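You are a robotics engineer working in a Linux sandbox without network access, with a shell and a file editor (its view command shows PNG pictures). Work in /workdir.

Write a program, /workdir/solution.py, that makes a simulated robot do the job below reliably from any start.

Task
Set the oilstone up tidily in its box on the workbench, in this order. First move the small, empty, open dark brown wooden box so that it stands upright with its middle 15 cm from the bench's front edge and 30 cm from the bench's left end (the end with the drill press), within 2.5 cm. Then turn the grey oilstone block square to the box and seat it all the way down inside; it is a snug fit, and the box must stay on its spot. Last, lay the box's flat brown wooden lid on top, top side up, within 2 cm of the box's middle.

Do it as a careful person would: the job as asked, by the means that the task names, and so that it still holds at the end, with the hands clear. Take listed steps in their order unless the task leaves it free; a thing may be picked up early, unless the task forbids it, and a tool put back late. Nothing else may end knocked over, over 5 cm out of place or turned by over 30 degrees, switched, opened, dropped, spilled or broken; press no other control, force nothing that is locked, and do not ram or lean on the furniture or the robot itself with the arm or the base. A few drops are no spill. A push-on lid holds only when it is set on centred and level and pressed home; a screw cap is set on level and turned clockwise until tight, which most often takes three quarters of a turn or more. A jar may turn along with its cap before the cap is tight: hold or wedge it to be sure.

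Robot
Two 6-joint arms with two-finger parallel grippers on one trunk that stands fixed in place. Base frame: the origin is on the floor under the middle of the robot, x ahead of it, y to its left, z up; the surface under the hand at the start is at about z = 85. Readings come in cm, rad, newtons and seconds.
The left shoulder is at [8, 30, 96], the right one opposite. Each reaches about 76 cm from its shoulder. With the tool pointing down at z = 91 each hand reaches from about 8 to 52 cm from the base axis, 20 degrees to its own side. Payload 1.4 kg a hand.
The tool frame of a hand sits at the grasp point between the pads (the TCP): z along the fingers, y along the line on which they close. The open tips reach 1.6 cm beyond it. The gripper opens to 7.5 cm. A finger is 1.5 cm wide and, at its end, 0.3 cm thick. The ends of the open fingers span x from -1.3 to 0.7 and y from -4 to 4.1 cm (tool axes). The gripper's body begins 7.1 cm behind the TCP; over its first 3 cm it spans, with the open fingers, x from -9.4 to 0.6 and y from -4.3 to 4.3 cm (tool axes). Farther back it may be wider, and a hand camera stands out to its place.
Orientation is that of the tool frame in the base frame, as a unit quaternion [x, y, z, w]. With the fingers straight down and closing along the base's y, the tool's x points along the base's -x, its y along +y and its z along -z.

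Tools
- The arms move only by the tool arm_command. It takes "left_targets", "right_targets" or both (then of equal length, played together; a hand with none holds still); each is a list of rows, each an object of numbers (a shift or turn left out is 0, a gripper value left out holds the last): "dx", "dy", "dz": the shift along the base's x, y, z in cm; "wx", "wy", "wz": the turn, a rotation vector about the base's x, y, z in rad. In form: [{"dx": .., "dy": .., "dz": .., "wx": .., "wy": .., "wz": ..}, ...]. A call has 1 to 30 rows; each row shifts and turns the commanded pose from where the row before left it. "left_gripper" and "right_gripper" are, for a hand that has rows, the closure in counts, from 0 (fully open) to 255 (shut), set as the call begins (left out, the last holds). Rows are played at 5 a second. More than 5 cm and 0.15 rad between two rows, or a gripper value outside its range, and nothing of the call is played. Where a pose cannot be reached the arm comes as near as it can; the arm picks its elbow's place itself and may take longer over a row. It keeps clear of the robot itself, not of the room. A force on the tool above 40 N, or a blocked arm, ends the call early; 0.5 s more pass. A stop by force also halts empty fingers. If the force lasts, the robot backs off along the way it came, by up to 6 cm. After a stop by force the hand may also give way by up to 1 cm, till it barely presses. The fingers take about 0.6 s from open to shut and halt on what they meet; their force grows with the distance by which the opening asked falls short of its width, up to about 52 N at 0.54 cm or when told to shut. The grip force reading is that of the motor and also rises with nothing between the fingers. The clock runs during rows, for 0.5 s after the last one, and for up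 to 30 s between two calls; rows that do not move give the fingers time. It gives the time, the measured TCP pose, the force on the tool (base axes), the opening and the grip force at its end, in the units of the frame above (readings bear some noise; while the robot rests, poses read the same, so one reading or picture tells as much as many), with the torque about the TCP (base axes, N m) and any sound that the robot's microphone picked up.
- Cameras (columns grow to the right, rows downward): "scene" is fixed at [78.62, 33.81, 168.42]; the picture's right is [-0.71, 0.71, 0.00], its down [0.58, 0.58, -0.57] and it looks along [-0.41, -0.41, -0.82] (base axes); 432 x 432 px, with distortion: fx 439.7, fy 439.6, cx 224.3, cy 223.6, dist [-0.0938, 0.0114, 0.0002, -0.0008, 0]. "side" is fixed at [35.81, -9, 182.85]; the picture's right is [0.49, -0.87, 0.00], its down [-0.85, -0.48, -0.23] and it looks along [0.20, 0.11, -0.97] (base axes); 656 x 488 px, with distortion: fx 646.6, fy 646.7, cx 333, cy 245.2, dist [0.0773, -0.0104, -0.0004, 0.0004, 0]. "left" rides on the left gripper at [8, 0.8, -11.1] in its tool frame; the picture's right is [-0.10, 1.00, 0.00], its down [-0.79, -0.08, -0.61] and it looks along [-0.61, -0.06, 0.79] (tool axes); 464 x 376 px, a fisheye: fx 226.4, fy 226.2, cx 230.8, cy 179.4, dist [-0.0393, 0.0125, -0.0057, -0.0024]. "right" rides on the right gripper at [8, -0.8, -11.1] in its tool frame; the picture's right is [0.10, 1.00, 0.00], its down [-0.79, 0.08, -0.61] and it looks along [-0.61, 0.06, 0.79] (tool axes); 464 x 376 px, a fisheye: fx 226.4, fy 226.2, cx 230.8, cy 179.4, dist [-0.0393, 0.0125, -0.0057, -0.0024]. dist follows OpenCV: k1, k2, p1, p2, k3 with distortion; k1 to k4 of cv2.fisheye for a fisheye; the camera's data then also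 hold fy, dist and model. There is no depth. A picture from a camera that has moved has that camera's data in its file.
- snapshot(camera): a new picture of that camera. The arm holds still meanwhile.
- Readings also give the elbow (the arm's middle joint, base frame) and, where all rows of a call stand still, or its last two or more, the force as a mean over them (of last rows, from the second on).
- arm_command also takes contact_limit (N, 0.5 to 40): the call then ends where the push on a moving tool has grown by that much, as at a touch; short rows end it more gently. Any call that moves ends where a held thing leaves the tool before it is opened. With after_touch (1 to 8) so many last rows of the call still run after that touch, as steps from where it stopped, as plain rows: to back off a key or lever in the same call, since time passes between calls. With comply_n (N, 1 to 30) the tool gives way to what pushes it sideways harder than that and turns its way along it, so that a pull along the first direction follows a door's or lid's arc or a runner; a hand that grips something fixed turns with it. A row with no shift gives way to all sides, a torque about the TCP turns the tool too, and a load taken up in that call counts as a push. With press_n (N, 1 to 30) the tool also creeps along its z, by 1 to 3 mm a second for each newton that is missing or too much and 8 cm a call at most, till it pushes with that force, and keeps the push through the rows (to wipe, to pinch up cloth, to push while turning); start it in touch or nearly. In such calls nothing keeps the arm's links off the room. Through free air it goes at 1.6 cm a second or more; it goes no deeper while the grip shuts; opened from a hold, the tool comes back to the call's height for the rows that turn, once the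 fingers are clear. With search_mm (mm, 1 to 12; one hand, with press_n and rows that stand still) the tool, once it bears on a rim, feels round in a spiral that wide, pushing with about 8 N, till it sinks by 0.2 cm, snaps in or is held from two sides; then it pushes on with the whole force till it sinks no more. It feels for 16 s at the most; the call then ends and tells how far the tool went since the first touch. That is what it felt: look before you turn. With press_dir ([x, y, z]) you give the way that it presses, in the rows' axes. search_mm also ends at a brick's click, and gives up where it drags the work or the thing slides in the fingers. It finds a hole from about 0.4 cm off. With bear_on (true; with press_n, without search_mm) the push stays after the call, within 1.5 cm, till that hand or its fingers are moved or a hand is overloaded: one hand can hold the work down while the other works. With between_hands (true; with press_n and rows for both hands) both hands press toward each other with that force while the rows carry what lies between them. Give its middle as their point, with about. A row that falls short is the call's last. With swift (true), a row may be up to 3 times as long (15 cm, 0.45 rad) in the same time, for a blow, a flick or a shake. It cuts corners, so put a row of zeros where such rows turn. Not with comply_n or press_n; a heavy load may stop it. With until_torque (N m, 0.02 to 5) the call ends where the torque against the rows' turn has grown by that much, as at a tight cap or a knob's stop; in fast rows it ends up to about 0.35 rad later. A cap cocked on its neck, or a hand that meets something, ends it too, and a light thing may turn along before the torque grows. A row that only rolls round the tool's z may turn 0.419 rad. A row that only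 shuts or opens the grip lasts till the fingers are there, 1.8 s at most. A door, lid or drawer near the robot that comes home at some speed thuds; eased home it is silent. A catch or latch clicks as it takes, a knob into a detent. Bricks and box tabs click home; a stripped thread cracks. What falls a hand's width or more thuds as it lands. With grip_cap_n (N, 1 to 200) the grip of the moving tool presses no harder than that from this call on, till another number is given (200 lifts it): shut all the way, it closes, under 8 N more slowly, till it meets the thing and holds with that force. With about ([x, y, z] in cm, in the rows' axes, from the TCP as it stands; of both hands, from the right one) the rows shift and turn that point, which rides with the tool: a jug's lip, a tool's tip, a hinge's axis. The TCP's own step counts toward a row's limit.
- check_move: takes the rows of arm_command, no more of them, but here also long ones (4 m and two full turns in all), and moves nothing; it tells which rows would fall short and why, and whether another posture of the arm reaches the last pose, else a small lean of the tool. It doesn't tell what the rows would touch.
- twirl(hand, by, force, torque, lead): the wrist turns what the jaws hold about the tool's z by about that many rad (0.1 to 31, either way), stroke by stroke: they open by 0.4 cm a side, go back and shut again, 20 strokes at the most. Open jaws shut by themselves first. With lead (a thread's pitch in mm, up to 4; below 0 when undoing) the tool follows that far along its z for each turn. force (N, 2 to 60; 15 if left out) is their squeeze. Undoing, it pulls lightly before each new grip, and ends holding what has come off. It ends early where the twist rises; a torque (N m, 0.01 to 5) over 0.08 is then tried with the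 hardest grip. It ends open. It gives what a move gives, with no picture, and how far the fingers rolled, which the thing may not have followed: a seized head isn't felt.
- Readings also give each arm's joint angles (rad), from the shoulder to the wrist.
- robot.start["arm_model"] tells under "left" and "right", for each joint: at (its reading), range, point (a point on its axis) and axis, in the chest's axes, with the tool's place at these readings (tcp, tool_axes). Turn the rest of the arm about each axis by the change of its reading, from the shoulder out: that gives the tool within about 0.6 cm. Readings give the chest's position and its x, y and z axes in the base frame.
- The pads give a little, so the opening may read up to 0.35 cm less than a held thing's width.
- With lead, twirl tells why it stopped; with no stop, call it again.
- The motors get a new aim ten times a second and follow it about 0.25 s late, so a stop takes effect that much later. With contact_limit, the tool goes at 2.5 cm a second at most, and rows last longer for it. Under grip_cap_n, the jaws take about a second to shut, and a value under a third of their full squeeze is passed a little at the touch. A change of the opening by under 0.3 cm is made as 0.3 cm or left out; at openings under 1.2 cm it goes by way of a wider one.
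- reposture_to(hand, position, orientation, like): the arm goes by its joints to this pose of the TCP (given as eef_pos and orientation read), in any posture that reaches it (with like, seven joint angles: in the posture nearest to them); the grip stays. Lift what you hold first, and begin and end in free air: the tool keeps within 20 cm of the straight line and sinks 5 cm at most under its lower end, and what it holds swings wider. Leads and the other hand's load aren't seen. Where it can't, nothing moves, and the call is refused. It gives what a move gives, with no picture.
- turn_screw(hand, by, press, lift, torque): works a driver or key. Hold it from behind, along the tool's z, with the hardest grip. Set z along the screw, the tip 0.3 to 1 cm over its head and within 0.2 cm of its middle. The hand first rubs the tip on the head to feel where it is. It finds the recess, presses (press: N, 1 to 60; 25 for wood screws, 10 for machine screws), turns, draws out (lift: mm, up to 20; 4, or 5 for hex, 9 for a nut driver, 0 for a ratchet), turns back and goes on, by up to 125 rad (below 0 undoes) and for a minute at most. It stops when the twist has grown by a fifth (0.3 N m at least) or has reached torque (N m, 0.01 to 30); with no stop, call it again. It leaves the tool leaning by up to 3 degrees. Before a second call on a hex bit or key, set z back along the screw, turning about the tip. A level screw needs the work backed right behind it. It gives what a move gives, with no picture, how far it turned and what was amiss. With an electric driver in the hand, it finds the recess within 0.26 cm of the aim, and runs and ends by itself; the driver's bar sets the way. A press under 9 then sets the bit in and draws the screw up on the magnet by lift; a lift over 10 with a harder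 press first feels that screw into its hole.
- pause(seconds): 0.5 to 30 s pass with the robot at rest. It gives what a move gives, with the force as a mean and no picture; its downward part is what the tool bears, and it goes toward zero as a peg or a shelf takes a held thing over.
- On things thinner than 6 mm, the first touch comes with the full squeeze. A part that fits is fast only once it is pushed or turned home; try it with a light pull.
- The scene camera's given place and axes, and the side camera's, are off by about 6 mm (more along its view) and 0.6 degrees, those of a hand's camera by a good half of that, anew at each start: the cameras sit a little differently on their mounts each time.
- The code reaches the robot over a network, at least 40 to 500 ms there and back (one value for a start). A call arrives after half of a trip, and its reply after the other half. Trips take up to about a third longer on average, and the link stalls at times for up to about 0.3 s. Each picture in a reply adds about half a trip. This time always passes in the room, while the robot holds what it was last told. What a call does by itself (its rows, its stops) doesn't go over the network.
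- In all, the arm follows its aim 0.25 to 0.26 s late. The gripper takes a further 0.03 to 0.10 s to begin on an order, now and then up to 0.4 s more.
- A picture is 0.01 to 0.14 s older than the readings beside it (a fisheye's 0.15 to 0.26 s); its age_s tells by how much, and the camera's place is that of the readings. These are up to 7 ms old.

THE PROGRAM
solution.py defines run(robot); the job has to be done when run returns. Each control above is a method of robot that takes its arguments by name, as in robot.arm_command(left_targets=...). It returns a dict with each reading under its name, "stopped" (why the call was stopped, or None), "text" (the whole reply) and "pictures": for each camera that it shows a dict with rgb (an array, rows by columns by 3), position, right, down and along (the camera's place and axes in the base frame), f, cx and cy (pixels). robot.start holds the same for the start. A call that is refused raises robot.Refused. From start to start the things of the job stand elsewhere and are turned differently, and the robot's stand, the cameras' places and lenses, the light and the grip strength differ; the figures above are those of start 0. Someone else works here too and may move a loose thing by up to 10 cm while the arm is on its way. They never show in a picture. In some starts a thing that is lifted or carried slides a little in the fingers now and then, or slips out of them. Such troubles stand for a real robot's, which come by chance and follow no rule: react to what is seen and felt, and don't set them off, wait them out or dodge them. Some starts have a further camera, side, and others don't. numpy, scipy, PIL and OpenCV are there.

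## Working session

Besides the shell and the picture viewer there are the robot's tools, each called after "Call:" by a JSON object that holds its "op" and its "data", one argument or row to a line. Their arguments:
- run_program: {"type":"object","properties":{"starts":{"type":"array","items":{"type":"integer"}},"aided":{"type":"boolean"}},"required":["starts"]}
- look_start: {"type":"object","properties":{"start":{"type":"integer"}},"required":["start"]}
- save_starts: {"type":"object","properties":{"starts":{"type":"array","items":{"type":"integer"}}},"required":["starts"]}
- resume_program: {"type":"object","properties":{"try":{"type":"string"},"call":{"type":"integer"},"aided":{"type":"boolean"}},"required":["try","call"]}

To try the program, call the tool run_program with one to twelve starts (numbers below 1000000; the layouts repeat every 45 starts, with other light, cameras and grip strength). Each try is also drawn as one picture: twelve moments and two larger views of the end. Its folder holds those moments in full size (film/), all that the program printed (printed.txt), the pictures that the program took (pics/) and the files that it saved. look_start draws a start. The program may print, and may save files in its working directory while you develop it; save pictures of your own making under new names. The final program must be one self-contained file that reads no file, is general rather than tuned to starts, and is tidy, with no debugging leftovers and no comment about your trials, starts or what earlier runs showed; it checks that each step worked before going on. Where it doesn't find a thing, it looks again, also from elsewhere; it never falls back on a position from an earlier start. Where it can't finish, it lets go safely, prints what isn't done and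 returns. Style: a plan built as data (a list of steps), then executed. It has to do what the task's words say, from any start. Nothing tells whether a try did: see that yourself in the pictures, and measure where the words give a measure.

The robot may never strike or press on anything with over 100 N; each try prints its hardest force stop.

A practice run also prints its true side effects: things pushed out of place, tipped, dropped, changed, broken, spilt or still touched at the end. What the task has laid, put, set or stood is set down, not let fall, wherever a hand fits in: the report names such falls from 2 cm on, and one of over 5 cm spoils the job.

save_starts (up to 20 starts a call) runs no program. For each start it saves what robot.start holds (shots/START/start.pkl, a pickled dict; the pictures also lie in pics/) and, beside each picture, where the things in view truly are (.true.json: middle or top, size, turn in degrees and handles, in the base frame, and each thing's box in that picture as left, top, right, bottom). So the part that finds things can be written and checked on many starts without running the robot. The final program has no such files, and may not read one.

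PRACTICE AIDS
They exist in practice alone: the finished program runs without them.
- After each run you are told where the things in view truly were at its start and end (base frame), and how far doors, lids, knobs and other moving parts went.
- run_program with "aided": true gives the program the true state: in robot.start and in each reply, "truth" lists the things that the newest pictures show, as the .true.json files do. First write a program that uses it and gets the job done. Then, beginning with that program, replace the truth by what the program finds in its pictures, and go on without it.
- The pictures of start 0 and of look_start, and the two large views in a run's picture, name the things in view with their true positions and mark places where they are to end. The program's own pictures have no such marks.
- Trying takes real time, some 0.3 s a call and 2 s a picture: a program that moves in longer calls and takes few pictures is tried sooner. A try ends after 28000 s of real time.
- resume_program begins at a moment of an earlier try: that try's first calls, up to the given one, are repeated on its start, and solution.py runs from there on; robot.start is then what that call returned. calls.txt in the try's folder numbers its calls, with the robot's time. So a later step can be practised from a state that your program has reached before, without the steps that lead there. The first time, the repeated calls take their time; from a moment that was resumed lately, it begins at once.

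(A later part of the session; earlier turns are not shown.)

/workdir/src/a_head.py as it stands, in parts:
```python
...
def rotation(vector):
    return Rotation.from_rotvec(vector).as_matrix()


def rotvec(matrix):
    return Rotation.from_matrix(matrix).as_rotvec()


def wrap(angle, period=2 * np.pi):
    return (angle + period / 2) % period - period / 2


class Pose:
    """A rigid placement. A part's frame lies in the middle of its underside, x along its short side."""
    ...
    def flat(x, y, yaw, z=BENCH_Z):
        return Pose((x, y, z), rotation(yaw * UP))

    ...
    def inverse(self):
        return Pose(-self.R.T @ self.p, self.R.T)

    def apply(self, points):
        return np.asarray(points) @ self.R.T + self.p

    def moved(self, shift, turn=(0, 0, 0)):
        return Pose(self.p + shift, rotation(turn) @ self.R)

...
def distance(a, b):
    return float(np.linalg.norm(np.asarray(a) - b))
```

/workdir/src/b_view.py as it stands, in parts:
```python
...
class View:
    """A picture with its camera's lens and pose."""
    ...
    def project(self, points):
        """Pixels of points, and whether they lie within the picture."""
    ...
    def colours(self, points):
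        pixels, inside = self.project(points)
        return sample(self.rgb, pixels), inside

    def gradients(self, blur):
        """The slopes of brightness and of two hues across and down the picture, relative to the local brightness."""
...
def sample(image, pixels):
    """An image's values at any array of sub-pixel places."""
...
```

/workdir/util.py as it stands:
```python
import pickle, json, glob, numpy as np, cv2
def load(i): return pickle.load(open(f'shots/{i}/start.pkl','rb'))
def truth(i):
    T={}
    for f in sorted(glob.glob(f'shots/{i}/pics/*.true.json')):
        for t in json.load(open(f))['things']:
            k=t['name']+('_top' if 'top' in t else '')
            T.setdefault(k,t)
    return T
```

View /workdir/v/a.png

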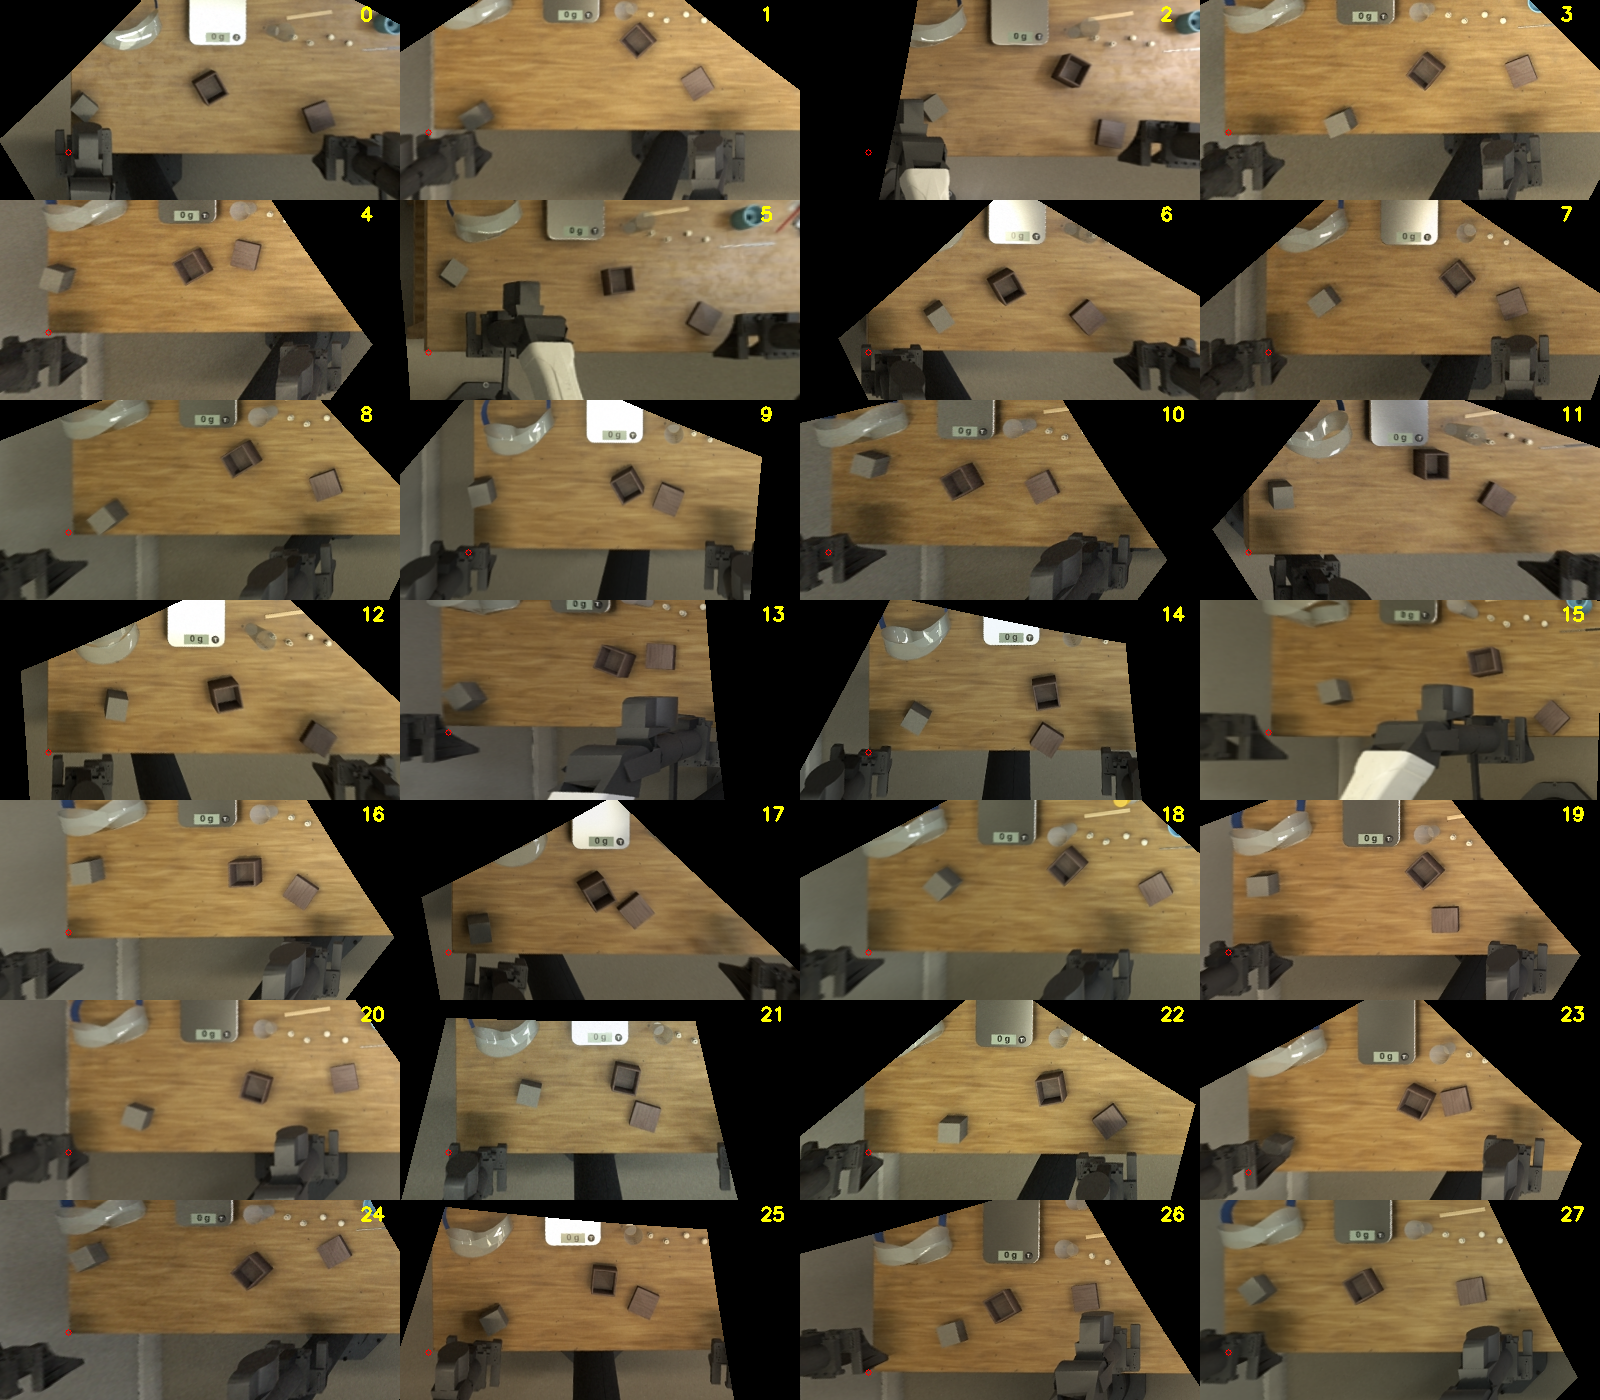

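```bash
cd /workdir; cat > t2.py <<'E'
from util import *
exec(open('src/a_head.py').read()+open('src/b_view.py').read())
np.set_printoptions(precision=3,suppress=True)
out=[]
for h in ('left','right'):
    ims=[];M=[]
    for i in range(30):
        s=load(i); v=View(s['pictures'][h]); ims.append(v.rgb)
        tool=Pose(s[h+'_eef_pos'],Rotation.from_quat(s[h+'_orientation']).as_matrix())
        m=tool.inverse()@v.pose; M.append(np.r_[m.p,rotvec(m.R),v.focal,v.centre,v.dist])
    print(h,np.mean(M,0),np.std(M,0))
    med=np.median(ims,0)
    v.rgb=med.astype(np.float32); m=np.mean(M,0); v.pose=Pose(m[:3],rotation(m[3:6]))
    # plane x=0.7
    ys=np.arange(-8,8,.02); zs=np.arange(3,-9,-.02)
    Z,Y=np.meshgrid(zs,ys,indexing='ij')
    c,_=v.colours(np.stack([np.full_like(Z,.7),Y,Z],-1)); c=(255*(c/255)**.6).astype(np.uint8)[:,:,::-1].copy()
    for y in range(-8,8): cv2.line(c,((y+8)*50,0),((y+8)*50,600),(0,255,0) if y==0 else (255,200,0),1)
    for z in range(3,-9,-1): cv2.line(c,(0,(3-z)*50),(800,(3-z)*50),(0,255,0) if z==0 else (255,200,0),1)
    out.append(c)
v=View(pickle.load(open('runs/003_start0/log.pkl','rb'))[4][1]['pictures']['left'])
L=pickle.load(open('runs/003_start0/log.pkl','rb'))
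def tp(r,h): return Pose(r[h+'_eef_pos'],Rotation.from_quat(r[h+'_orientation']).as_matrix())
m=tp(L[3][1],'left').inverse()@v.pose; v.pose=m; print(m.p)
c,_=v.colours(np.stack([np.full_like(Z,.7),Y,Z],-1)); c=(255*(c/255)**.6).astype(np.uint8)[:,:,::-1].copy(); out.append(c)
o2=[]
for y in (-3.75,3.75):
    xs=np.arange(-6,2,.02); Z,X=np.meshgrid(zs,xs,indexing='ij')
    c,_=v.colours(np.stack([X,np.full_like(Z,y),Z],-1)); c=(255*(c/255)**.5).astype(np.uint8)[:,:,::-1].copy()
    for x in range(-6,2): cv2.line(c,((x+6)*50,0),((x+6)*50,600),(0,255,0) if x==0 else (255,200,0),1)
    for z in range(3,-9,-1): cv2.line(c,(0,(3-z)*50),(800,(3-z)*50),(0,255,0) if z==0 else (255,200,0),1)
    o2.append(c)
cv2.imwrite('v/a.png',np.vstack([np.hstack(out[:2]),np.hstack([out[2]]+o2)]))
E
python3 t2.py
```

```text
left [  8.036   0.787 -11.079  -0.497  -0.547   1.602 226.4   226.2   230.8
 179.4    -0.039   0.013  -0.006  -0.002] [0.048 0.039 0.03  0.001 0.001 0.001 0.    0.    0.    0.    0.    0.
 0.    0.   ]
right [  8.039  -0.791 -11.085  -0.534  -0.483   1.415 226.4   226.2   230.8
 179.4    -0.039   0.013  -0.006  -0.002] [0.069 0.066 0.013 0.001 0.001 0.001 0.    0.    0.    0.    0.    0.
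 0.    0.   ]
[  8.01    0.7   -11.079]
```

View /workdir/v/a.png

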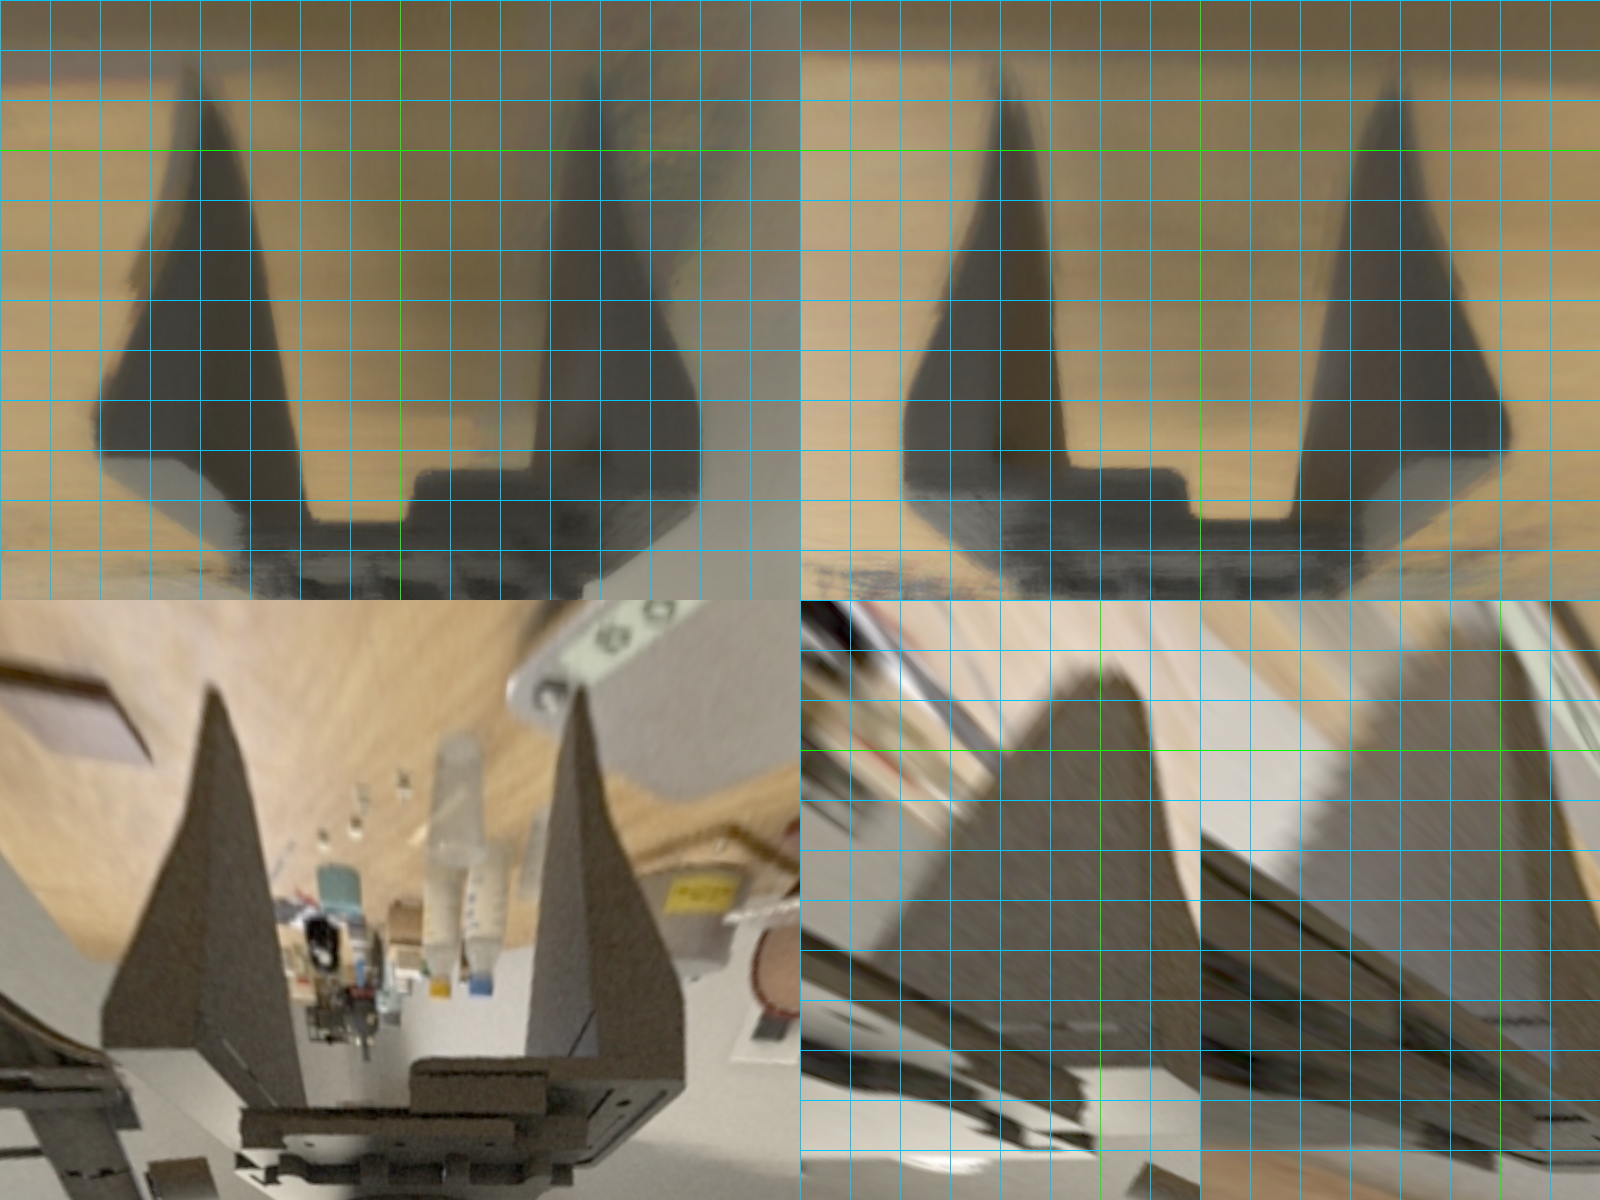

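```bash
cd /workdir; cat > src/c_fit.py <<'E'
# ---------------------------------------------------------------- fitting wire models

Solid = namedtuple("Solid", "normals offsets")
Trace = namedtuple("Trace", "index pixels normals expected")
Fit = namedtuple("Fit", "pose score seen spread")


def block(low, high):
    return Solid(np.vstack([np.eye(3), -np.eye(3)]), np.r_[high, -np.asarray(low)])


def hidden(points, eye, covers):
    """Which points lie, for the eye, behind any of the covers, which are pairs of a pose and a convex solid."""
    result = np.zeros(points.shape[:-1], bool)
    for pose, solid in covers:
        normals = solid.normals @ pose.R.T
        room = solid.offsets - (points - pose.p) @ normals.T
        rate = (eye - points) @ normals.T
        cut = room / np.where(np.abs(rate) < 1e-9, 1e-9, rate)
        enter = np.where(rate < -1e-9, cut, 0).max(-1)
        leave = np.where(rate < -1e-9, 1, cut).min(-1)
        result |= np.maximum(enter, 0) < np.minimum(leave, 1)
    return result


class Wire:
    """A thing's edges in short pieces. An edge is given by its ends, and the normals of its two faces."""

    def __init__(self, edges, solids):
        self.solids = solids
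        points, faces, convex = [], [], []
        for start, end, first, second, is_convex in edges:
            count = max(1, round(distance(start, end) / 1.3))
            steps = np.linspace(0.06, 0.94, 5 * count).reshape(count, 5, 1)
            points += list(start + steps * (np.asarray(end) - start))
            faces += [(first, second)] * count
            convex += [is_convex] * count
        self.points, self.faces, self.convex = np.array(points), np.array(faces, float), np.array(convex)

    def trace(self, view, pose, with_covers=True):
        """The pieces in sight: their pixels, their normals in the picture and the change of colour due across them."""
        points, faces = pose.apply(self.points), self.faces @ pose.R.T
        middles, eye = points[:, 2], view.pose.p
        rays = (eye - middles) / np.linalg.norm(eye - middles, axis=1, keepdims=True)
        facing = np.einsum("nfi,ni->nf", faces, rays)
        pixels, inside = view.project(points)
        covers = [(pose, solid) for solid in self.solids]
        lifted = points[:, ::2] + 0.02 * faces.sum(1)[:, None]
        shown = inside.all(1) & ~hidden(lifted, eye, covers).any(1) & (facing > 0).any(1)
        if with_covers:
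            shown &= ~hidden(lifted, eye, view.covers).any(1)
        along = pixels[:, -1] - pixels[:, 0]
        length = np.linalg.norm(along, axis=1, keepdims=True) + 1e-9
        normals = along[:, ::-1] * (1, -1) / length
        outward = np.sign(((view.project(middles + 0.05 * faces.sum(1))[0] - pixels[:, 2]) * normals).sum(1))
        inward = np.where(self.convex, -0.05, 0.05)[:, None] * faces[:, 1]
        first_side = np.sign(((view.project(middles + inward)[0] - pixels[:, 2]) * normals).sum(1))
        crease = (facing > 0).all(1)
        expected = np.where(crease[:, None], np.outer(first_side * (faces[:, 0, 2] > 0.8), (1, 0, 0)),
                            np.outer(outward, (1, 1, 0)))
        expected[~crease & (np.abs(self.points[:, 2, :2]) < np.abs(self.points[..., :2]).max((0, 1)) - 0.3).all(1)] = 0
        index = np.flatnonzero(shown & (length[:, 0] > 1.5))
        return Trace(index, pixels[index], normals[index], expected[index])


def part_wire(kind):
    a, b, h = SIZE[kind][0] / 2, SIZE[kind][1] / 2, SIZE[kind][2]
    inset = {"box": 0.03, "stone": 0.0, "lid": 0.03}[kind]

    def ring(grow, z, face, sign, convex):
        for side in (1, -1):
            x, y = side * (a + grow), side * (b + grow)
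            yield (x, -y, z), (x, y, z), face, (sign * side, 0, 0), convex
            yield (-x, y, z), (x, y, z), face, (0, sign * side, 0), convex

    edges = [*ring(-inset, h - inset, UP, 1, True), *ring(-inset, inset, -UP, 1, True)]
    edges += [((i * (a - inset), j * (b - inset), 0), (i * (a - inset), j * (b - inset), h), (i, 0, 0), (0, j, 0), True)
              for i, j in product((1, -1), repeat=2)]
    low, high = np.array([-a, -b, 0]) + inset, np.array([a, b, h]) - inset
    if kind != "box":
        return Wire(edges, [block(low, high)])
    edges += [*ring(inset - WALL, h - inset, UP, -1, True), *ring(inset - WALL, WALL, UP, -1, False)]
    t = WALL - 2 * inset
    return Wire(edges, [block(low, (*high[:2], WALL)),
                        block(low, (low[0] + t, *high[1:])), block((high[0] - t, *low[1:]), high),
                        block(low, (high[0], low[1] + t, high[2])), block((low[0], high[1] - t, low[2]), high)])


WIRES = {kind: part_wire(kind) for kind in SIZE}


def spread_of(place, height, lean, yaw):
    """The covariance of a pose: of its shift, then of its turn."""
    return np.diag(np.square([place, place, height, lean, lean, yaw]))


def swing_about(pose, pivot, angle):
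    """The covariance that a pose gets from an unknown turn about a point."""
    lever = np.vstack([np.cross(np.eye(3), pose.p - pivot).T, np.eye(3)])
    return angle ** 2 * lever @ lever.T


def saturated(strength):
    return strength ** 2 / (strength ** 2 + 0.03 ** 2)


def edge_profiles(view, trace, offsets, blur):
    """For each piece, how much of an edge there is at these distances across it."""
    at = trace.pixels[:, None] + offsets[:, None, None] * trace.normals[:, None, None]
    slope = sum(sample(part, at).mean(2) * trace.normals[:, None, axis, None]
                for axis, part in enumerate(view.gradients(blur)))
    wrong_way = (slope * trace.expected[:, None]).sum(-1) < 0
    return np.linalg.norm(slope, axis=-1) * np.where(wrong_way, 0.4, 1.0)


def refine(view, wire, prior, spread, start=None, shift=None, widths=(3.0, 2.0, 1.3, 0.9, 0.7, 0.7)):
    """Pull a wire onto the picture's edges. With shift, it is first carried that many pixels across the picture."""
    pose, stiffness = start or prior, np.linalg.inv(spread)
    information, score = stiffness, 0.0
    for width in ([None] if shift is not None else []) + list(widths):
        trace = wire.trace(view, pose)
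        if len(trace.index) < 5:
            return Fit(pose, 0.0, 0, spread)
        local = wire.points[trace.index, 2]
        if width is None:
            peaks, worth = (trace.normals @ shift)[:, None], np.ones((len(local), 1))
        else:
            offsets = np.arange(-2.5 * width - 1, 2.5 * width + 1.01, 0.5)
            profile = edge_profiles(view, trace, offsets, 1.2 if width > 1.5 else 0.7)
            before, here, after = profile[:, :-2], profile[:, 1:-1], profile[:, 2:]
            peaks = offsets[1:-1] + 0.25 * (before - after) / np.minimum(before - 2 * here + after, -1e-9)
            worth = np.where((here >= before) & (here > after), saturated(here), 0)
            peaks = np.where(worth > 0, peaks, 0)
        for _ in range(3):
            points = pose.apply(local)
            pixels = view.project(points)[0]
            rate = np.stack([((view.project(points + step)[0] - pixels) * trace.normals).sum(1)
                             for step in 0.01 * np.eye(3)], 1) / 0.01
            jacobian = np.hstack([rate, np.cross(points - pose.p, rate)])
            misses = peaks - ((pixels - trace.pixels[:, 2]) * trace.normals).sum(1)[:, None]
            match = worth if width is None else worth * np.exp(-0.5 * (misses / width) ** 2)
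            weight = match * match / (match.sum(1, keepdims=True) + 0.02) / (0.5 * (width or 1.0)) ** 2
            strayed = np.r_[pose.p - prior.p, rotvec(pose.R @ prior.R.T)]
            information = stiffness + jacobian.T @ (weight.sum(1)[:, None] * jacobian)
            step = np.linalg.solve(information, jacobian.T @ (weight * misses).sum(1) - stiffness @ strayed)
            pose = pose.moved(step[:3], step[3:])
            score = match.max(1).sum() / (len(local) + 2)
    return Fit(pose, float(score), len(local), np.linalg.inv(information))


def search(view, wire, guesses, reach, keep=4):
    """Slide each guess, a pose with its covariance, over the picture by up to reach cm, and refine the best ones."""
    middle = guesses[0][0].p
    scale = view.focal[0] / distance(middle, view.pose.p)
    stride = 2 if scale > 8 else 1
    span = stride * int(np.ceil(reach * scale / stride))
    across, down = view.gradients(1.2 if stride == 1 else 1.6)
    if not hasattr(view, "maps") or stride not in view.maps:
        view.maps = {**getattr(view, "maps", {}), stride: [
            saturated(0.7 * np.linalg.norm(across * np.cos(a) + down * np.sin(a), axis=-1)).astype(np.float32)
            for a in np.arange(8) * np.pi / 8]}
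    maps = view.maps[stride]
    contrast = [np.pad(maps[k] - 0.5 * maps[(k + 4) % 8], span + 1) for k in range(8)]
    found = []
    for pose, spread in guesses:
        trace = wire.trace(view, pose, with_covers=False)
        total = np.zeros((2 * span // stride + 1,) * 2, np.float32)
        bins = np.round(np.arctan2(trace.normals[:, 1], trace.normals[:, 0]) * 8 / np.pi).astype(int) % 8
        for k, piece in zip(bins, np.round(trace.pixels[:, 1::2]).astype(int) + 1):
            for u, v in piece:
                total += contrast[k][v:v + 2 * span + 1:stride, u:u + 2 * span + 1:stride]
        row, column = np.unravel_index(total.argmax(), total.shape)
        found.append((total.max() / (len(bins) + 2), pose, spread, np.array([column, row]) * stride - span))
    found.sort(key=lambda item: -item[0])
    fits = [refine(view, wire, pose, spread, shift=shift, widths=(2.0, 1.3, 0.9, 0.7, 0.7)[2 - stride:])
            for _, pose, spread, shift in found[:keep]]
    return max(fits, key=lambda fit: fit.score)


def best_way_round(view, wire, fit, spread):
    """A part is nearly square: try it a quarter turn round as well. Gives the better fit and its lead."""
    turned = fit.pose @ Pose(R=rotation(UP * np.pi / 2))
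    other = refine(view, wire, turned, spread)
    return (fit, fit.score - other.score) if fit.score >= other.score else (other, other.score - fit.score)


E
cat > src/d_map.py <<'E'
# ---------------------------------------------------------------- the bench from afar

CELL = 0.25
GRID_X, GRID_Y = np.arange(20, 85, CELL), np.arange(-60, 62, CELL)


def tints(rgb):
    """Brightness, warmth (red over blue) and redness (red over green), as logarithms."""
    r, g, b = np.moveaxis(np.log(rgb + 4), -1, 0)
    return np.stack([g, r - b, r - g], -1)


class Plan:
    """A view laid flat on the bench's plane."""

    def __init__(self, view):
        self.view = view
        x, y = np.meshgrid(GRID_X, GRID_Y, indexing="ij")
        points = np.stack([x, y, np.full_like(x, BENCH_Z)], -1)
        rgb, self.inside = view.colours(points)
        self.inside &= ~hidden(points, view.pose.p, view.covers)
        self.tints = tints(cv2.GaussianBlur(rgb, (0, 0), 0.8))
        lit = self.tints[self.inside & (self.tints[..., 0] > np.log(40))]
        self.wood = np.median(lit[lit[:, 1] >= np.percentile(lit[:, 1], 70)], 0)
        self.paleness = np.clip((self.wood[1] - self.tints[..., 1]) / 0.35, -0.3, 1.2)
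        self.wooden = self.inside & (self.paleness < 0.55)

    def blobs(self, count):
        """The places where a patch of about a part's size stands out from the wood around it."""
        darkness = np.clip((self.wood[0] - self.tints[..., 0]) / 0.7, 0, 1)
        odd = np.where(self.inside, np.maximum(self.paleness, 0.6 * self.paleness + 0.6 * darkness), 0.5)
        inner, near, wide = (cv2.blur(odd, (n, n)) for n in (15, 35, 51))
        stands_out = inner - (wide * 51 ** 2 - near * 35 ** 2) / (51 ** 2 - 35 ** 2)
        peaks = np.argwhere((stands_out == ndimage.maximum_filter(stands_out, 13)) & (stands_out > 0.2) & self.inside)
        peaks = sorted(peaks, key=lambda cell: -stands_out[tuple(cell)])
        return [(GRID_X[i], GRID_Y[j]) for i, j in peaks[:count]]

    def has_colour_of(self, kind, pose):
        patch = [(x, y, SIZE[kind][2]) for x, y in product(np.linspace(-1.6, 1.6, 5), repeat=2)]
        shades = tints(self.view.colours(pose.apply(patch))[0]) - self.wood
        bright, warmth, redness = np.median(shades, 0)
        even = np.diff(np.percentile(shades[:, 0], (10, 90)))[0]
        self.last = (bright, warmth, redness, even)
        if kind == "stone":
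            return -1.0 < bright < 0.4 and warmth < -0.25 and redness < -0.11
        return -1.3 < bright < (0.4 if kind == "lid" else 0.0) and warmth < -0.15 and -0.16 < redness < 0.08

    def parts(self, spread):
        """The best fit for each kind of part that can be seen."""
        fits = []
        eye = self.view.pose.p
        for (x, y), kind in product(self.blobs(12), SIZE):
            xy = np.array([x, y]) + (eye[:2] - (x, y)) * SIZE[kind][2] / 2 / (eye[2] - BENCH_Z)
            if not self.has_colour_of(kind, Pose.flat(*xy, 0)):
                continue
            guesses = [(Pose.flat(*xy, yaw), spread) for yaw in np.arange(0, 180, 7.5) * DEG]
            fit = search(self.view, WIRES[kind], guesses, 2.2, keep=2)
            fit, lead = best_way_round(self.view, WIRES[kind], fit, spread)
            if self.has_colour_of(kind, fit.pose):
                fits.append((kind, fit, lead, self.last))
        return fits


E
cat > t3.py <<'E'
from util import *
import sys,time
exec(''.join(open(f).read() for f in sorted(glob.glob('src/[a-d]_*.py'))))
np.set_printoptions(precision=2,suppress=True,linewidth=200)
N={'box':'oilstone box','stone':'oilstone','lid':'oilstone box lid'}
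def job(i):
    s=load(i); T=truth(i); o=[]
    for cam in ('scene','side'):
        t=time.time(); P=Plan(View(s['pictures'][cam])); fits=P.parts(spread_of(2,.15,.5*DEG,10*DEG)); line=f'{i} {cam} {time.time()-t:.1f}s'
        for k in N:
            tp=np.array(T[N[k]]['centre'][:2]); good=[f for f in fits if f[0]==k and distance(f[1].pose.xy,tp)<2.8]; bad=[f for f in fits if f[0]==k and distance(f[1].pose.xy,tp)>=2.8]
            if good:
                f=max(good,key=lambda f:f[1].score); line+=f' | {k} {f[1].score:.2f} yaw{wrap(f[1].pose.yaw/DEG-T[N[k]]["yaw"],180):4.0f} lead {f[2]:.2f}'
            else: line+=f' | {k} ------------------ '
            line+=f' bad {max([f[1].score for f in bad],default=0):.2f}'
        o.append(line)
    return '\n'.join(o)
if __name__=='__main__':
    import multiprocessing as mp
    cv2.setNumThreads(1)
    with mp.Pool(2) as p:
        for l in p.imap(job,range(30)): print(l)
E
OMP_NUM_THREADS=1 python3 t3.py
```

```text
0 scene 0.7s | box 0.65 yaw   0 lead 0.11 bad 0.39 | stone 0.77 yaw  -1 lead 0.21 bad 0.58 | lid 0.84 yaw  -0 lead 0.18 bad 0.58
0 side 0.9s | box 0.73 yaw  -0 lead 0.04 bad 0.18 | stone ------------------  bad 0.43 | lid ------------------  bad 0.66
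1 scene 0.9s | box 0.58 yaw  -0 lead 0.18 bad 0.45 | stone 0.64 yaw  -0 lead 0.11 bad 0.49 | lid 0.64 yaw  -0 lead 0.09 bad 0.49
1 side 0.8s | box 0.59 yaw  -0 lead 0.00 bad 0.46 | stone 0.57 yaw   0 lead 0.11 bad 0.54 | lid 0.72 yaw  -0 lead 0.16 bad 0.66
2 scene 1.5s | box 0.66 yaw   1 lead 0.10 bad 0.46 | stone 0.67 yaw  -1 lead 0.24 bad 0.50 | lid 0.71 yaw  -0 lead 0.16 bad 0.56
2 side 1.0s | box 0.56 yaw   1 lead 0.03 bad 0.00 | stone 0.79 yaw  -0 lead 0.26 bad 0.58 | lid 0.52 yaw  -1 lead 0.05 bad 0.55
3 scene 0.8s | box 0.69 yaw  -0 lead 0.10 bad 0.00 | stone 0.80 yaw  -0 lead 0.16 bad 0.43 | lid 0.71 yaw  -1 lead 0.14 bad 0.67
3 side 0.9s | box 0.65 yaw  -1 lead 0.13 bad 0.00 | stone 0.80 yaw  -0 lead 0.23 bad 0.50 | lid 0.74 yaw   1 lead 0.22 bad 0.51
4 scene 1.0s | box 0.65 yaw   1 lead 0.10 bad 0.39 | stone 0.77 yaw  -0 lead 0.13 bad 0.38 | lid 0.81 yaw   1 lead 0.24 bad 0.59
4 side 1.1s | box 0.62 yaw  -1 lead 0.11 bad 0.41 | stone 0.72 yaw  -1 lead 0.24 bad 0.49 | lid 0.77 yaw   1 lead 0.23 bad 0.59
5 scene 0.9s | box 0.64 yaw   3 lead 0.08 bad 0.22 | stone 0.81 yaw  -0 lead 0.23 bad 0.46 | lid ------------------  bad 0.63
5 side 0.9s | box 0.70 yaw   1 lead 0.09 bad 0.33 | stone 0.80 yaw  -0 lead 0.09 bad 0.48 | lid 0.49 yaw   1 lead 0.07 bad 0.68
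6 scene 0.8s | box 0.68 yaw   0 lead 0.18 bad 0.38 | stone 0.83 yaw  -1 lead 0.31 bad 0.42 | lid 0.76 yaw  -0 lead 0.19 bad 0.53
6 side 0.9s | box 0.79 yaw   0 lead 0.24 bad 0.40 | stone 0.85 yaw  -0 lead 0.31 bad 0.49 | lid 0.76 yaw   0 lead 0.25 bad 0.53
7 scene 0.7s | box 0.66 yaw  -0 lead 0.20 bad 0.44 | stone 0.80 yaw  -0 lead 0.16 bad 0.44 | lid 0.68 yaw  -0 lead 0.08 bad 0.58
7 side 0.7s | box 0.79 yaw   0 lead 0.30 bad 0.00 | stone 0.83 yaw   0 lead 0.23 bad 0.51 | lid ------------------  bad 0.62
8 scene 0.8s | box 0.62 yaw   1 lead 0.07 bad 0.38 | stone 0.78 yaw   1 lead 0.11 bad 0.38 | lid 0.83 yaw   1 lead 0.25 bad 0.65
8 side 1.0s | box 0.63 yaw  -0 lead 0.10 bad 0.46 | stone 0.76 yaw  -0 lead 0.12 bad 0.50 | lid 0.68 yaw   0 lead 0.10 bad 0.66
9 scene 0.5s | box 0.70 yaw  -0 lead 0.17 bad 0.42 | stone 0.67 yaw  -0 lead 0.15 bad 0.31 | lid 0.73 yaw   0 lead 0.17 bad 0.51
9 side 0.9s | box 0.77 yaw  -0 lead 0.20 bad 0.43 | stone ------------------  bad 0.49 | lid 0.75 yaw   0 lead 0.21 bad 0.65
10 scene 0.8s | box 0.71 yaw  -0 lead 0.15 bad 0.36 | stone 0.86 yaw  -1 lead 0.18 bad 0.35 | lid 0.73 yaw   0 lead 0.23 bad 0.61
10 side 0.8s | box 0.83 yaw  -0 lead 0.21 bad 0.00 | stone 0.81 yaw   0 lead 0.22 bad 0.38 | lid 0.66 yaw  -0 lead 0.18 bad 0.65
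11 scene 0.7s | box 0.73 yaw  -0 lead 0.09 bad 0.42 | stone 0.80 yaw  -0 lead 0.30 bad 0.37 | lid 0.77 yaw  -0 lead 0.12 bad 0.57
11 side 0.9s | box 0.75 yaw   0 lead 0.15 bad 0.39 | stone 0.85 yaw  -1 lead 0.26 bad 0.48 | lid 0.65 yaw   0 lead 0.20 bad 0.59
12 scene 0.7s | box 0.69 yaw  -1 lead 0.07 bad 0.43 | stone 0.84 yaw  -0 lead 0.28 bad 0.51 | lid 0.78 yaw  -1 lead 0.09 bad 0.59
12 side 0.9s | box 0.73 yaw  -1 lead 0.10 bad 0.24 | stone 0.77 yaw   0 lead 0.11 bad 0.49 | lid ------------------  bad 0.81
13 scene 0.7s | box 0.71 yaw  -1 lead 0.14 bad 0.41 | stone 0.78 yaw  -0 lead 0.14 bad 0.48 | lid 0.70 yaw   1 lead 0.16 bad 0.53
13 side 1.0s | box 0.70 yaw   1 lead 0.12 bad 0.41 | stone 0.80 yaw  -0 lead 0.18 bad 0.41 | lid 0.69 yaw  -0 lead 0.16 bad 0.70
14 scene 0.9s | box 0.74 yaw  -0 lead 0.15 bad 0.40 | stone 0.82 yaw   1 lead 0.28 bad 0.39 | lid 0.83 yaw   0 lead 0.24 bad 0.58
14 side 1.6s | box 0.71 yaw  -1 lead 0.05 bad 0.31 | stone 0.74 yaw   1 lead 0.17 bad 0.42 | lid 0.49 yaw  -1 lead 0.07 bad 0.69
15 scene 0.9s | box 0.67 yaw  -0 lead 0.13 bad 0.39 | stone 0.85 yaw  -2 lead 0.17 bad 0.47 | lid 0.74 yaw  -1 lead 0.23 bad 0.58
15 side 0.9s | box 0.70 yaw  -0 lead 0.01 bad 0.32 | stone 0.79 yaw   0 lead 0.24 bad 0.47 | lid 0.65 yaw  -1 lead 0.16 bad 0.65
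16 scene 1.1s | box 0.72 yaw  -0 lead 0.24 bad 0.41 | stone 0.73 yaw   1 lead 0.16 bad 0.37 | lid 0.73 yaw   1 lead 0.22 bad 0.57
16 side 0.9s | box 0.72 yaw  -0 lead 0.15 bad 0.40 | stone 0.82 yaw   0 lead 0.13 bad 0.50 | lid 0.67 yaw   0 lead 0.18 bad 0.73
17 scene 0.8s | box 0.69 yaw  -0 lead 0.19 bad 0.40 | stone 0.81 yaw   1 lead 0.28 bad 0.28 | lid 0.77 yaw  -1 lead 0.19 bad 0.62
17 side 0.9s | box 0.70 yaw  -0 lead 0.08 bad 0.39 | stone 0.52 yaw   1 lead 0.05 bad 0.43 | lid 0.61 yaw  -0 lead 0.12 bad 0.69
18 scene 1.0s | box 0.68 yaw  -0 lead 0.10 bad 0.00 | stone 0.83 yaw  -1 lead 0.20 bad 0.41 | lid 0.79 yaw  -1 lead 0.20 bad 0.60
18 side 1.1s | box 0.60 yaw   0 lead 0.04 bad 0.33 | stone 0.79 yaw   0 lead 0.22 bad 0.58 | lid ------------------  bad 0.61
19 scene 1.1s | box 0.75 yaw   0 lead 0.29 bad 0.41 | stone 0.80 yaw  -1 lead 0.19 bad 0.38 | lid 0.87 yaw   0 lead 0.30 bad 0.60
19 side 0.9s | box 0.68 yaw  -0 lead 0.13 bad 0.43 | stone 0.73 yaw  -1 lead 0.11 bad 0.48 | lid 0.73 yaw   0 lead 0.13 bad 0.69
20 scene 1.7s | box 0.69 yaw  -1 lead 0.14 bad 0.00 | stone 0.84 yaw   0 lead 0.19 bad 0.44 | lid 0.65 yaw   1 lead 0.12 bad 0.60
20 side 1.0s | box 0.68 yaw  -1 lead 0.15 bad 0.23 | stone 0.81 yaw  -0 lead 0.23 bad 0.53 | lid ------------------  bad 0.65
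21 scene 1.7s | box 0.69 yaw  -0 lead 0.15 bad 0.39 | stone 0.81 yaw   1 lead 0.28 bad 0.41 | lid 0.84 yaw   0 lead 0.26 bad 0.50
21 side 1.4s | box 0.72 yaw  -1 lead 0.14 bad 0.38 | stone 0.83 yaw   0 lead 0.27 bad 0.50 | lid 0.68 yaw  -1 lead 0.23 bad 0.50
22 scene 1.6s | box 0.76 yaw  -1 lead 0.15 bad 0.38 | stone 0.88 yaw   0 lead 0.22 bad 0.46 | lid 0.85 yaw  -0 lead 0.29 bad 0.57
22 side 2.2s | box 0.58 yaw  -1 lead 0.08 bad 0.43 | stone 0.80 yaw   0 lead 0.18 bad 0.49 | lid 0.72 yaw   0 lead 0.12 bad 0.57
23 scene 1.5s | box 0.78 yaw  -0 lead 0.20 bad 0.36 | stone 0.53 yaw   0 lead 0.07 bad 0.36 | lid 0.80 yaw  -1 lead 0.20 bad 0.60
23 side 1.3s | box 0.75 yaw   0 lead 0.17 bad 0.43 | stone 0.52 yaw   2 lead 0.16 bad 0.46 | lid 0.65 yaw   0 lead 0.14 bad 0.71
24 scene 1.2s | box 0.72 yaw   0 lead 0.11 bad 0.44 | stone 0.76 yaw   1 lead 0.06 bad 0.45 | lid 0.76 yaw  -0 lead 0.13 bad 0.62
24 side 0.9s | box 0.77 yaw   0 lead 0.12 bad 0.47 | stone 0.79 yaw  -0 lead 0.25 bad 0.47 | lid 0.78 yaw   0 lead 0.20 bad 0.63
25 scene 0.7s | box 0.64 yaw   0 lead 0.13 bad 0.39 | stone 0.77 yaw   1 lead 0.24 bad 0.40 | lid 0.80 yaw   0 lead 0.23 bad 0.50
25 side 0.7s | box 0.68 yaw  -0 lead 0.07 bad 0.34 | stone 0.52 yaw  -1 lead 0.03 bad 0.59 | lid 0.59 yaw  -1 lead 0.09 bad 0.70
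26 scene 0.7s | box 0.73 yaw  -0 lead 0.17 bad 0.42 | stone 0.84 yaw  -1 lead 0.27 bad 0.45 | lid 0.69 yaw   0 lead 0.18 bad 0.64
26 side 0.9s | box 0.78 yaw   0 lead 0.19 bad 0.45 | stone 0.75 yaw   1 lead 0.17 bad 0.45 | lid 0.68 yaw   1 lead 0.17 bad 0.59
27 scene 1.0s | box 0.71 yaw   1 lead 0.14 bad 0.45 | stone 0.82 yaw  -0 lead 0.19 bad 0.41 | lid 0.73 yaw  -1 lead 0.12 bad 0.69
27 side 0.8s | box 0.61 yaw  -0 lead 0.15 bad 0.40 | stone 0.63 yaw   0 lead 0.17 bad 0.52 | lid 0.77 yaw  -0 lead 0.11 bad 0.60
28 scene 0.8s | box 0.78 yaw  -0 lead 0.19 bad 0.45 | stone 0.83 yaw   0 lead 0.25 bad 0.47 | lid 0.74 yaw   0 lead 0.21 bad 0.53
28 side 0.8s | box 0.77 yaw   0 lead 0.15 bad 0.50 | stone 0.81 yaw   0 lead 0.23 bad 0.44 | lid 0.63 yaw   1 lead 0.12 bad 0.68
29 scene 0.5s | box 0.71 yaw   0 lead 0.13 bad 0.43 | stone 0.83 yaw   0 lead 0.28 bad 0.59 | lid 0.86 yaw   0 lead 0.20 bad 0.65
29 side 0.7s | box 0.70 yaw   0 lead 0.10 bad 0.41 | stone 0.78 yaw  -1 lead 0.20 bad 0.52 | lid ------------------  bad 0.76
```

```bash
cd /workdir; python3 - <<'E'
s=open('src/c_fit.py').read()
s=s.replace('''    """A thing's edges in short pieces. An edge is given by its ends, and the normals of its two faces."""
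''','''    """A thing's edges in short pieces.

    An edge is given by its two ends, the normals of its two faces and its sort: "outer", "inner" or "hollow".
    """
''')
s=s.replace('''        points, faces, convex = [], [], []
        for start, end, first, second, is_convex in edges:''','''        points, faces, sorts = [], [], []
        for start, end, first, second, sort in edges:''')
s=s.replace("convex += [is_convex] * count","sorts += [sort] * count")
s=s.replace("self.points, self.faces, self.convex = np.array(points), np.array(faces, float), np.array(convex)","self.points, self.faces, self.sorts = np.array(points), np.array(faces, float), np.array(sorts)")
s=s.replace("np.where(self.convex, -0.05, 0.05)",'np.where(self.sorts == "hollow", 0.05, -0.05)')
s=s.replace('''np.outer(outward, (1, 1, 0)))
        expected[~crease & (np.abs(self.points[:, 2, :2]) < np.abs(self.points[..., :2]).max((0, 1)) - 0.3).all(1)] = 0
''','''np.outer(outward * (self.sorts == "outer"), (1, 1, 0)))
''')
s=s.replace("def ring(grow, z, face, sign, convex):\n","def ring(grow, z, face, sort):\n        sign = 1 if sort == \"outer\" else -1\n").replace("0), convex","0), sort")
s=s.replace("UP, 1, True)",'UP, "outer")').replace("UP, -1, True)",'UP, "inner")').replace("UP, -1, False)",'UP, "hollow")').replace("(0, j, 0), True)",'(0, j, 0), "outer")')
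open('src/c_fit.py','w').write(s)
E
cat > t4.py <<'E'
from util import *
import sys,time
exec(''.join(open(f).read() for f in sorted(glob.glob('src/[a-d]_*.py'))))
np.set_printoptions(precision=2,suppress=True,linewidth=200)
ZO=[1.4,0.3,-0.8,-2.0,-3.3,-4.6]; ZF=[0.8,-0.4,-1.7,-3.0]
P=np.array([0.2,0.35,0.55,1.0,1.6,2.15, -1.3,-2.2,-3.0,-3.8, 1.5])
def fw(P,half=3.755):
    E=[]
    for s in (1,-1):
        o=[(0.7,s*(half+t),z) for t,z in zip(P[:6],ZO)]; f=[(x,s*half,z) for x,z in zip(P[6:10],ZF)]
        E+=[(a,b,(1,0,0),(0,s,0),'outer') for a,b in zip(o,o[1:])]
        E+=[(a,b,(0,-s,0),(-.8,0,.6),'outer') for a,b in zip(f,f[1:])]
        E+=[((0.7,s*(half-.05),P[10]),(0.7,s*(half+.15),P[10]),(1,0,0),(0,0,1),'outer')]
    return Wire(E,[])
V=[]
for i in range(30):
    s=load(i)
    for h in HANDS: V.append((View(s['pictures'][h]),Pose(s[h+'_eef_pos'],Rotation.from_quat(s[h+'_orientation']).as_matrix())))
for it in range(6):
    W=fw(P); A=[];b=[];D=[];S=[];ims=[]
    for v,t in V:
        sp=spread_of(.4,.4,.01*DEG,.01*DEG)+swing_about(t,v.pose.p,.35*DEG)
        f=search(v,W,[(t.moved(d*(v.pose.p-t.p)/13.7),sp) for d in np.arange(-1.2,1.3,.3)],1.0)
        d=(t.inverse()@f.pose).p; S.append(f.score)
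        tr=W.trace(v,f.pose)
        im=v.rgb[:,:,::-1]; im=cv2.resize((255*(im/255)**.6).astype(np.uint8),None,fx=2,fy=2)
        for p in tr.pixels.reshape(-1,2): cv2.circle(im,(int(p[0]*2+1),int(p[1]*2+1)),0,(0,255,0),1)
        ims.append(im[260:540,170:770])
        if f.score<.4: continue
        D.append(d)
        offs=np.arange(-2.5,2.51,.25); pr=edge_profiles(v,tr,offs,.7); m=offs[pr.argmax(1)]; w=saturated(pr.max(1))
        J=np.array([((v.project(f.pose.apply(fw(P+.01*e).points[tr.index,2]))[0]-tr.pixels[:,2])*tr.normals).sum(1)/.01 for e in np.eye(11)]).T
        A.append(J*w[:,None]); b.append(m*w)
    dP=np.linalg.lstsq(np.vstack(A),np.concatenate(b),rcond=None)[0]; P=P+dP
    print(it,P,np.mean(D,0),np.std(D,0),len(D),np.percentile(S,[0,10,50,90]))
cv2.imwrite('v/a.png',np.vstack([np.hstack(ims[r*3:r*3+3]) for r in range(4)]))
E
OMP_NUM_THREADS=1 python3 t4.py
```

```text
0 [ 0.18  0.41  0.57  1.    1.6   2.1  -1.41 -2.25 -3.02 -3.89  1.47] [ 0.04 -0.03 -0.21] [0.32 0.21 0.33] 60 [0.73 0.78 0.81 0.83]
1 [ 0.18  0.42  0.58  0.99  1.6   2.1  -1.4  -2.24 -3.02 -3.88  1.48] [ 0.04 -0.03 -0.2 ] [0.32 0.21 0.33] 60 [0.76 0.83 0.86 0.88]
2 [ 0.19  0.42  0.58  1.    1.59  2.09 -1.4  -2.24 -3.02 -3.88  1.49] [ 0.03 -0.03 -0.2 ] [0.32 0.22 0.33] 60 [0.76 0.83 0.86 0.88]
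3 [ 0.19  0.42  0.58  1.    1.59  2.09 -1.39 -2.23 -3.02 -3.88  1.49] [ 0.03 -0.03 -0.19] [0.32 0.22 0.33] 60 [0.76 0.83 0.86 0.88]
4 [ 0.19  0.42  0.58  1.    1.58  2.09 -1.39 -2.23 -3.02 -3.88  1.5 ] [ 0.02 -0.03 -0.19] [0.32 0.22 0.33] 60 [0.77 0.83 0.86 0.88]
5 [ 0.2   0.43  0.58  1.    1.58  2.09 -1.39 -2.22 -3.01 -3.88  1.5 ] [ 0.02 -0.03 -0.19] [0.32 0.22 0.33] 60 [0.77 0.83 0.86 0.88]
```

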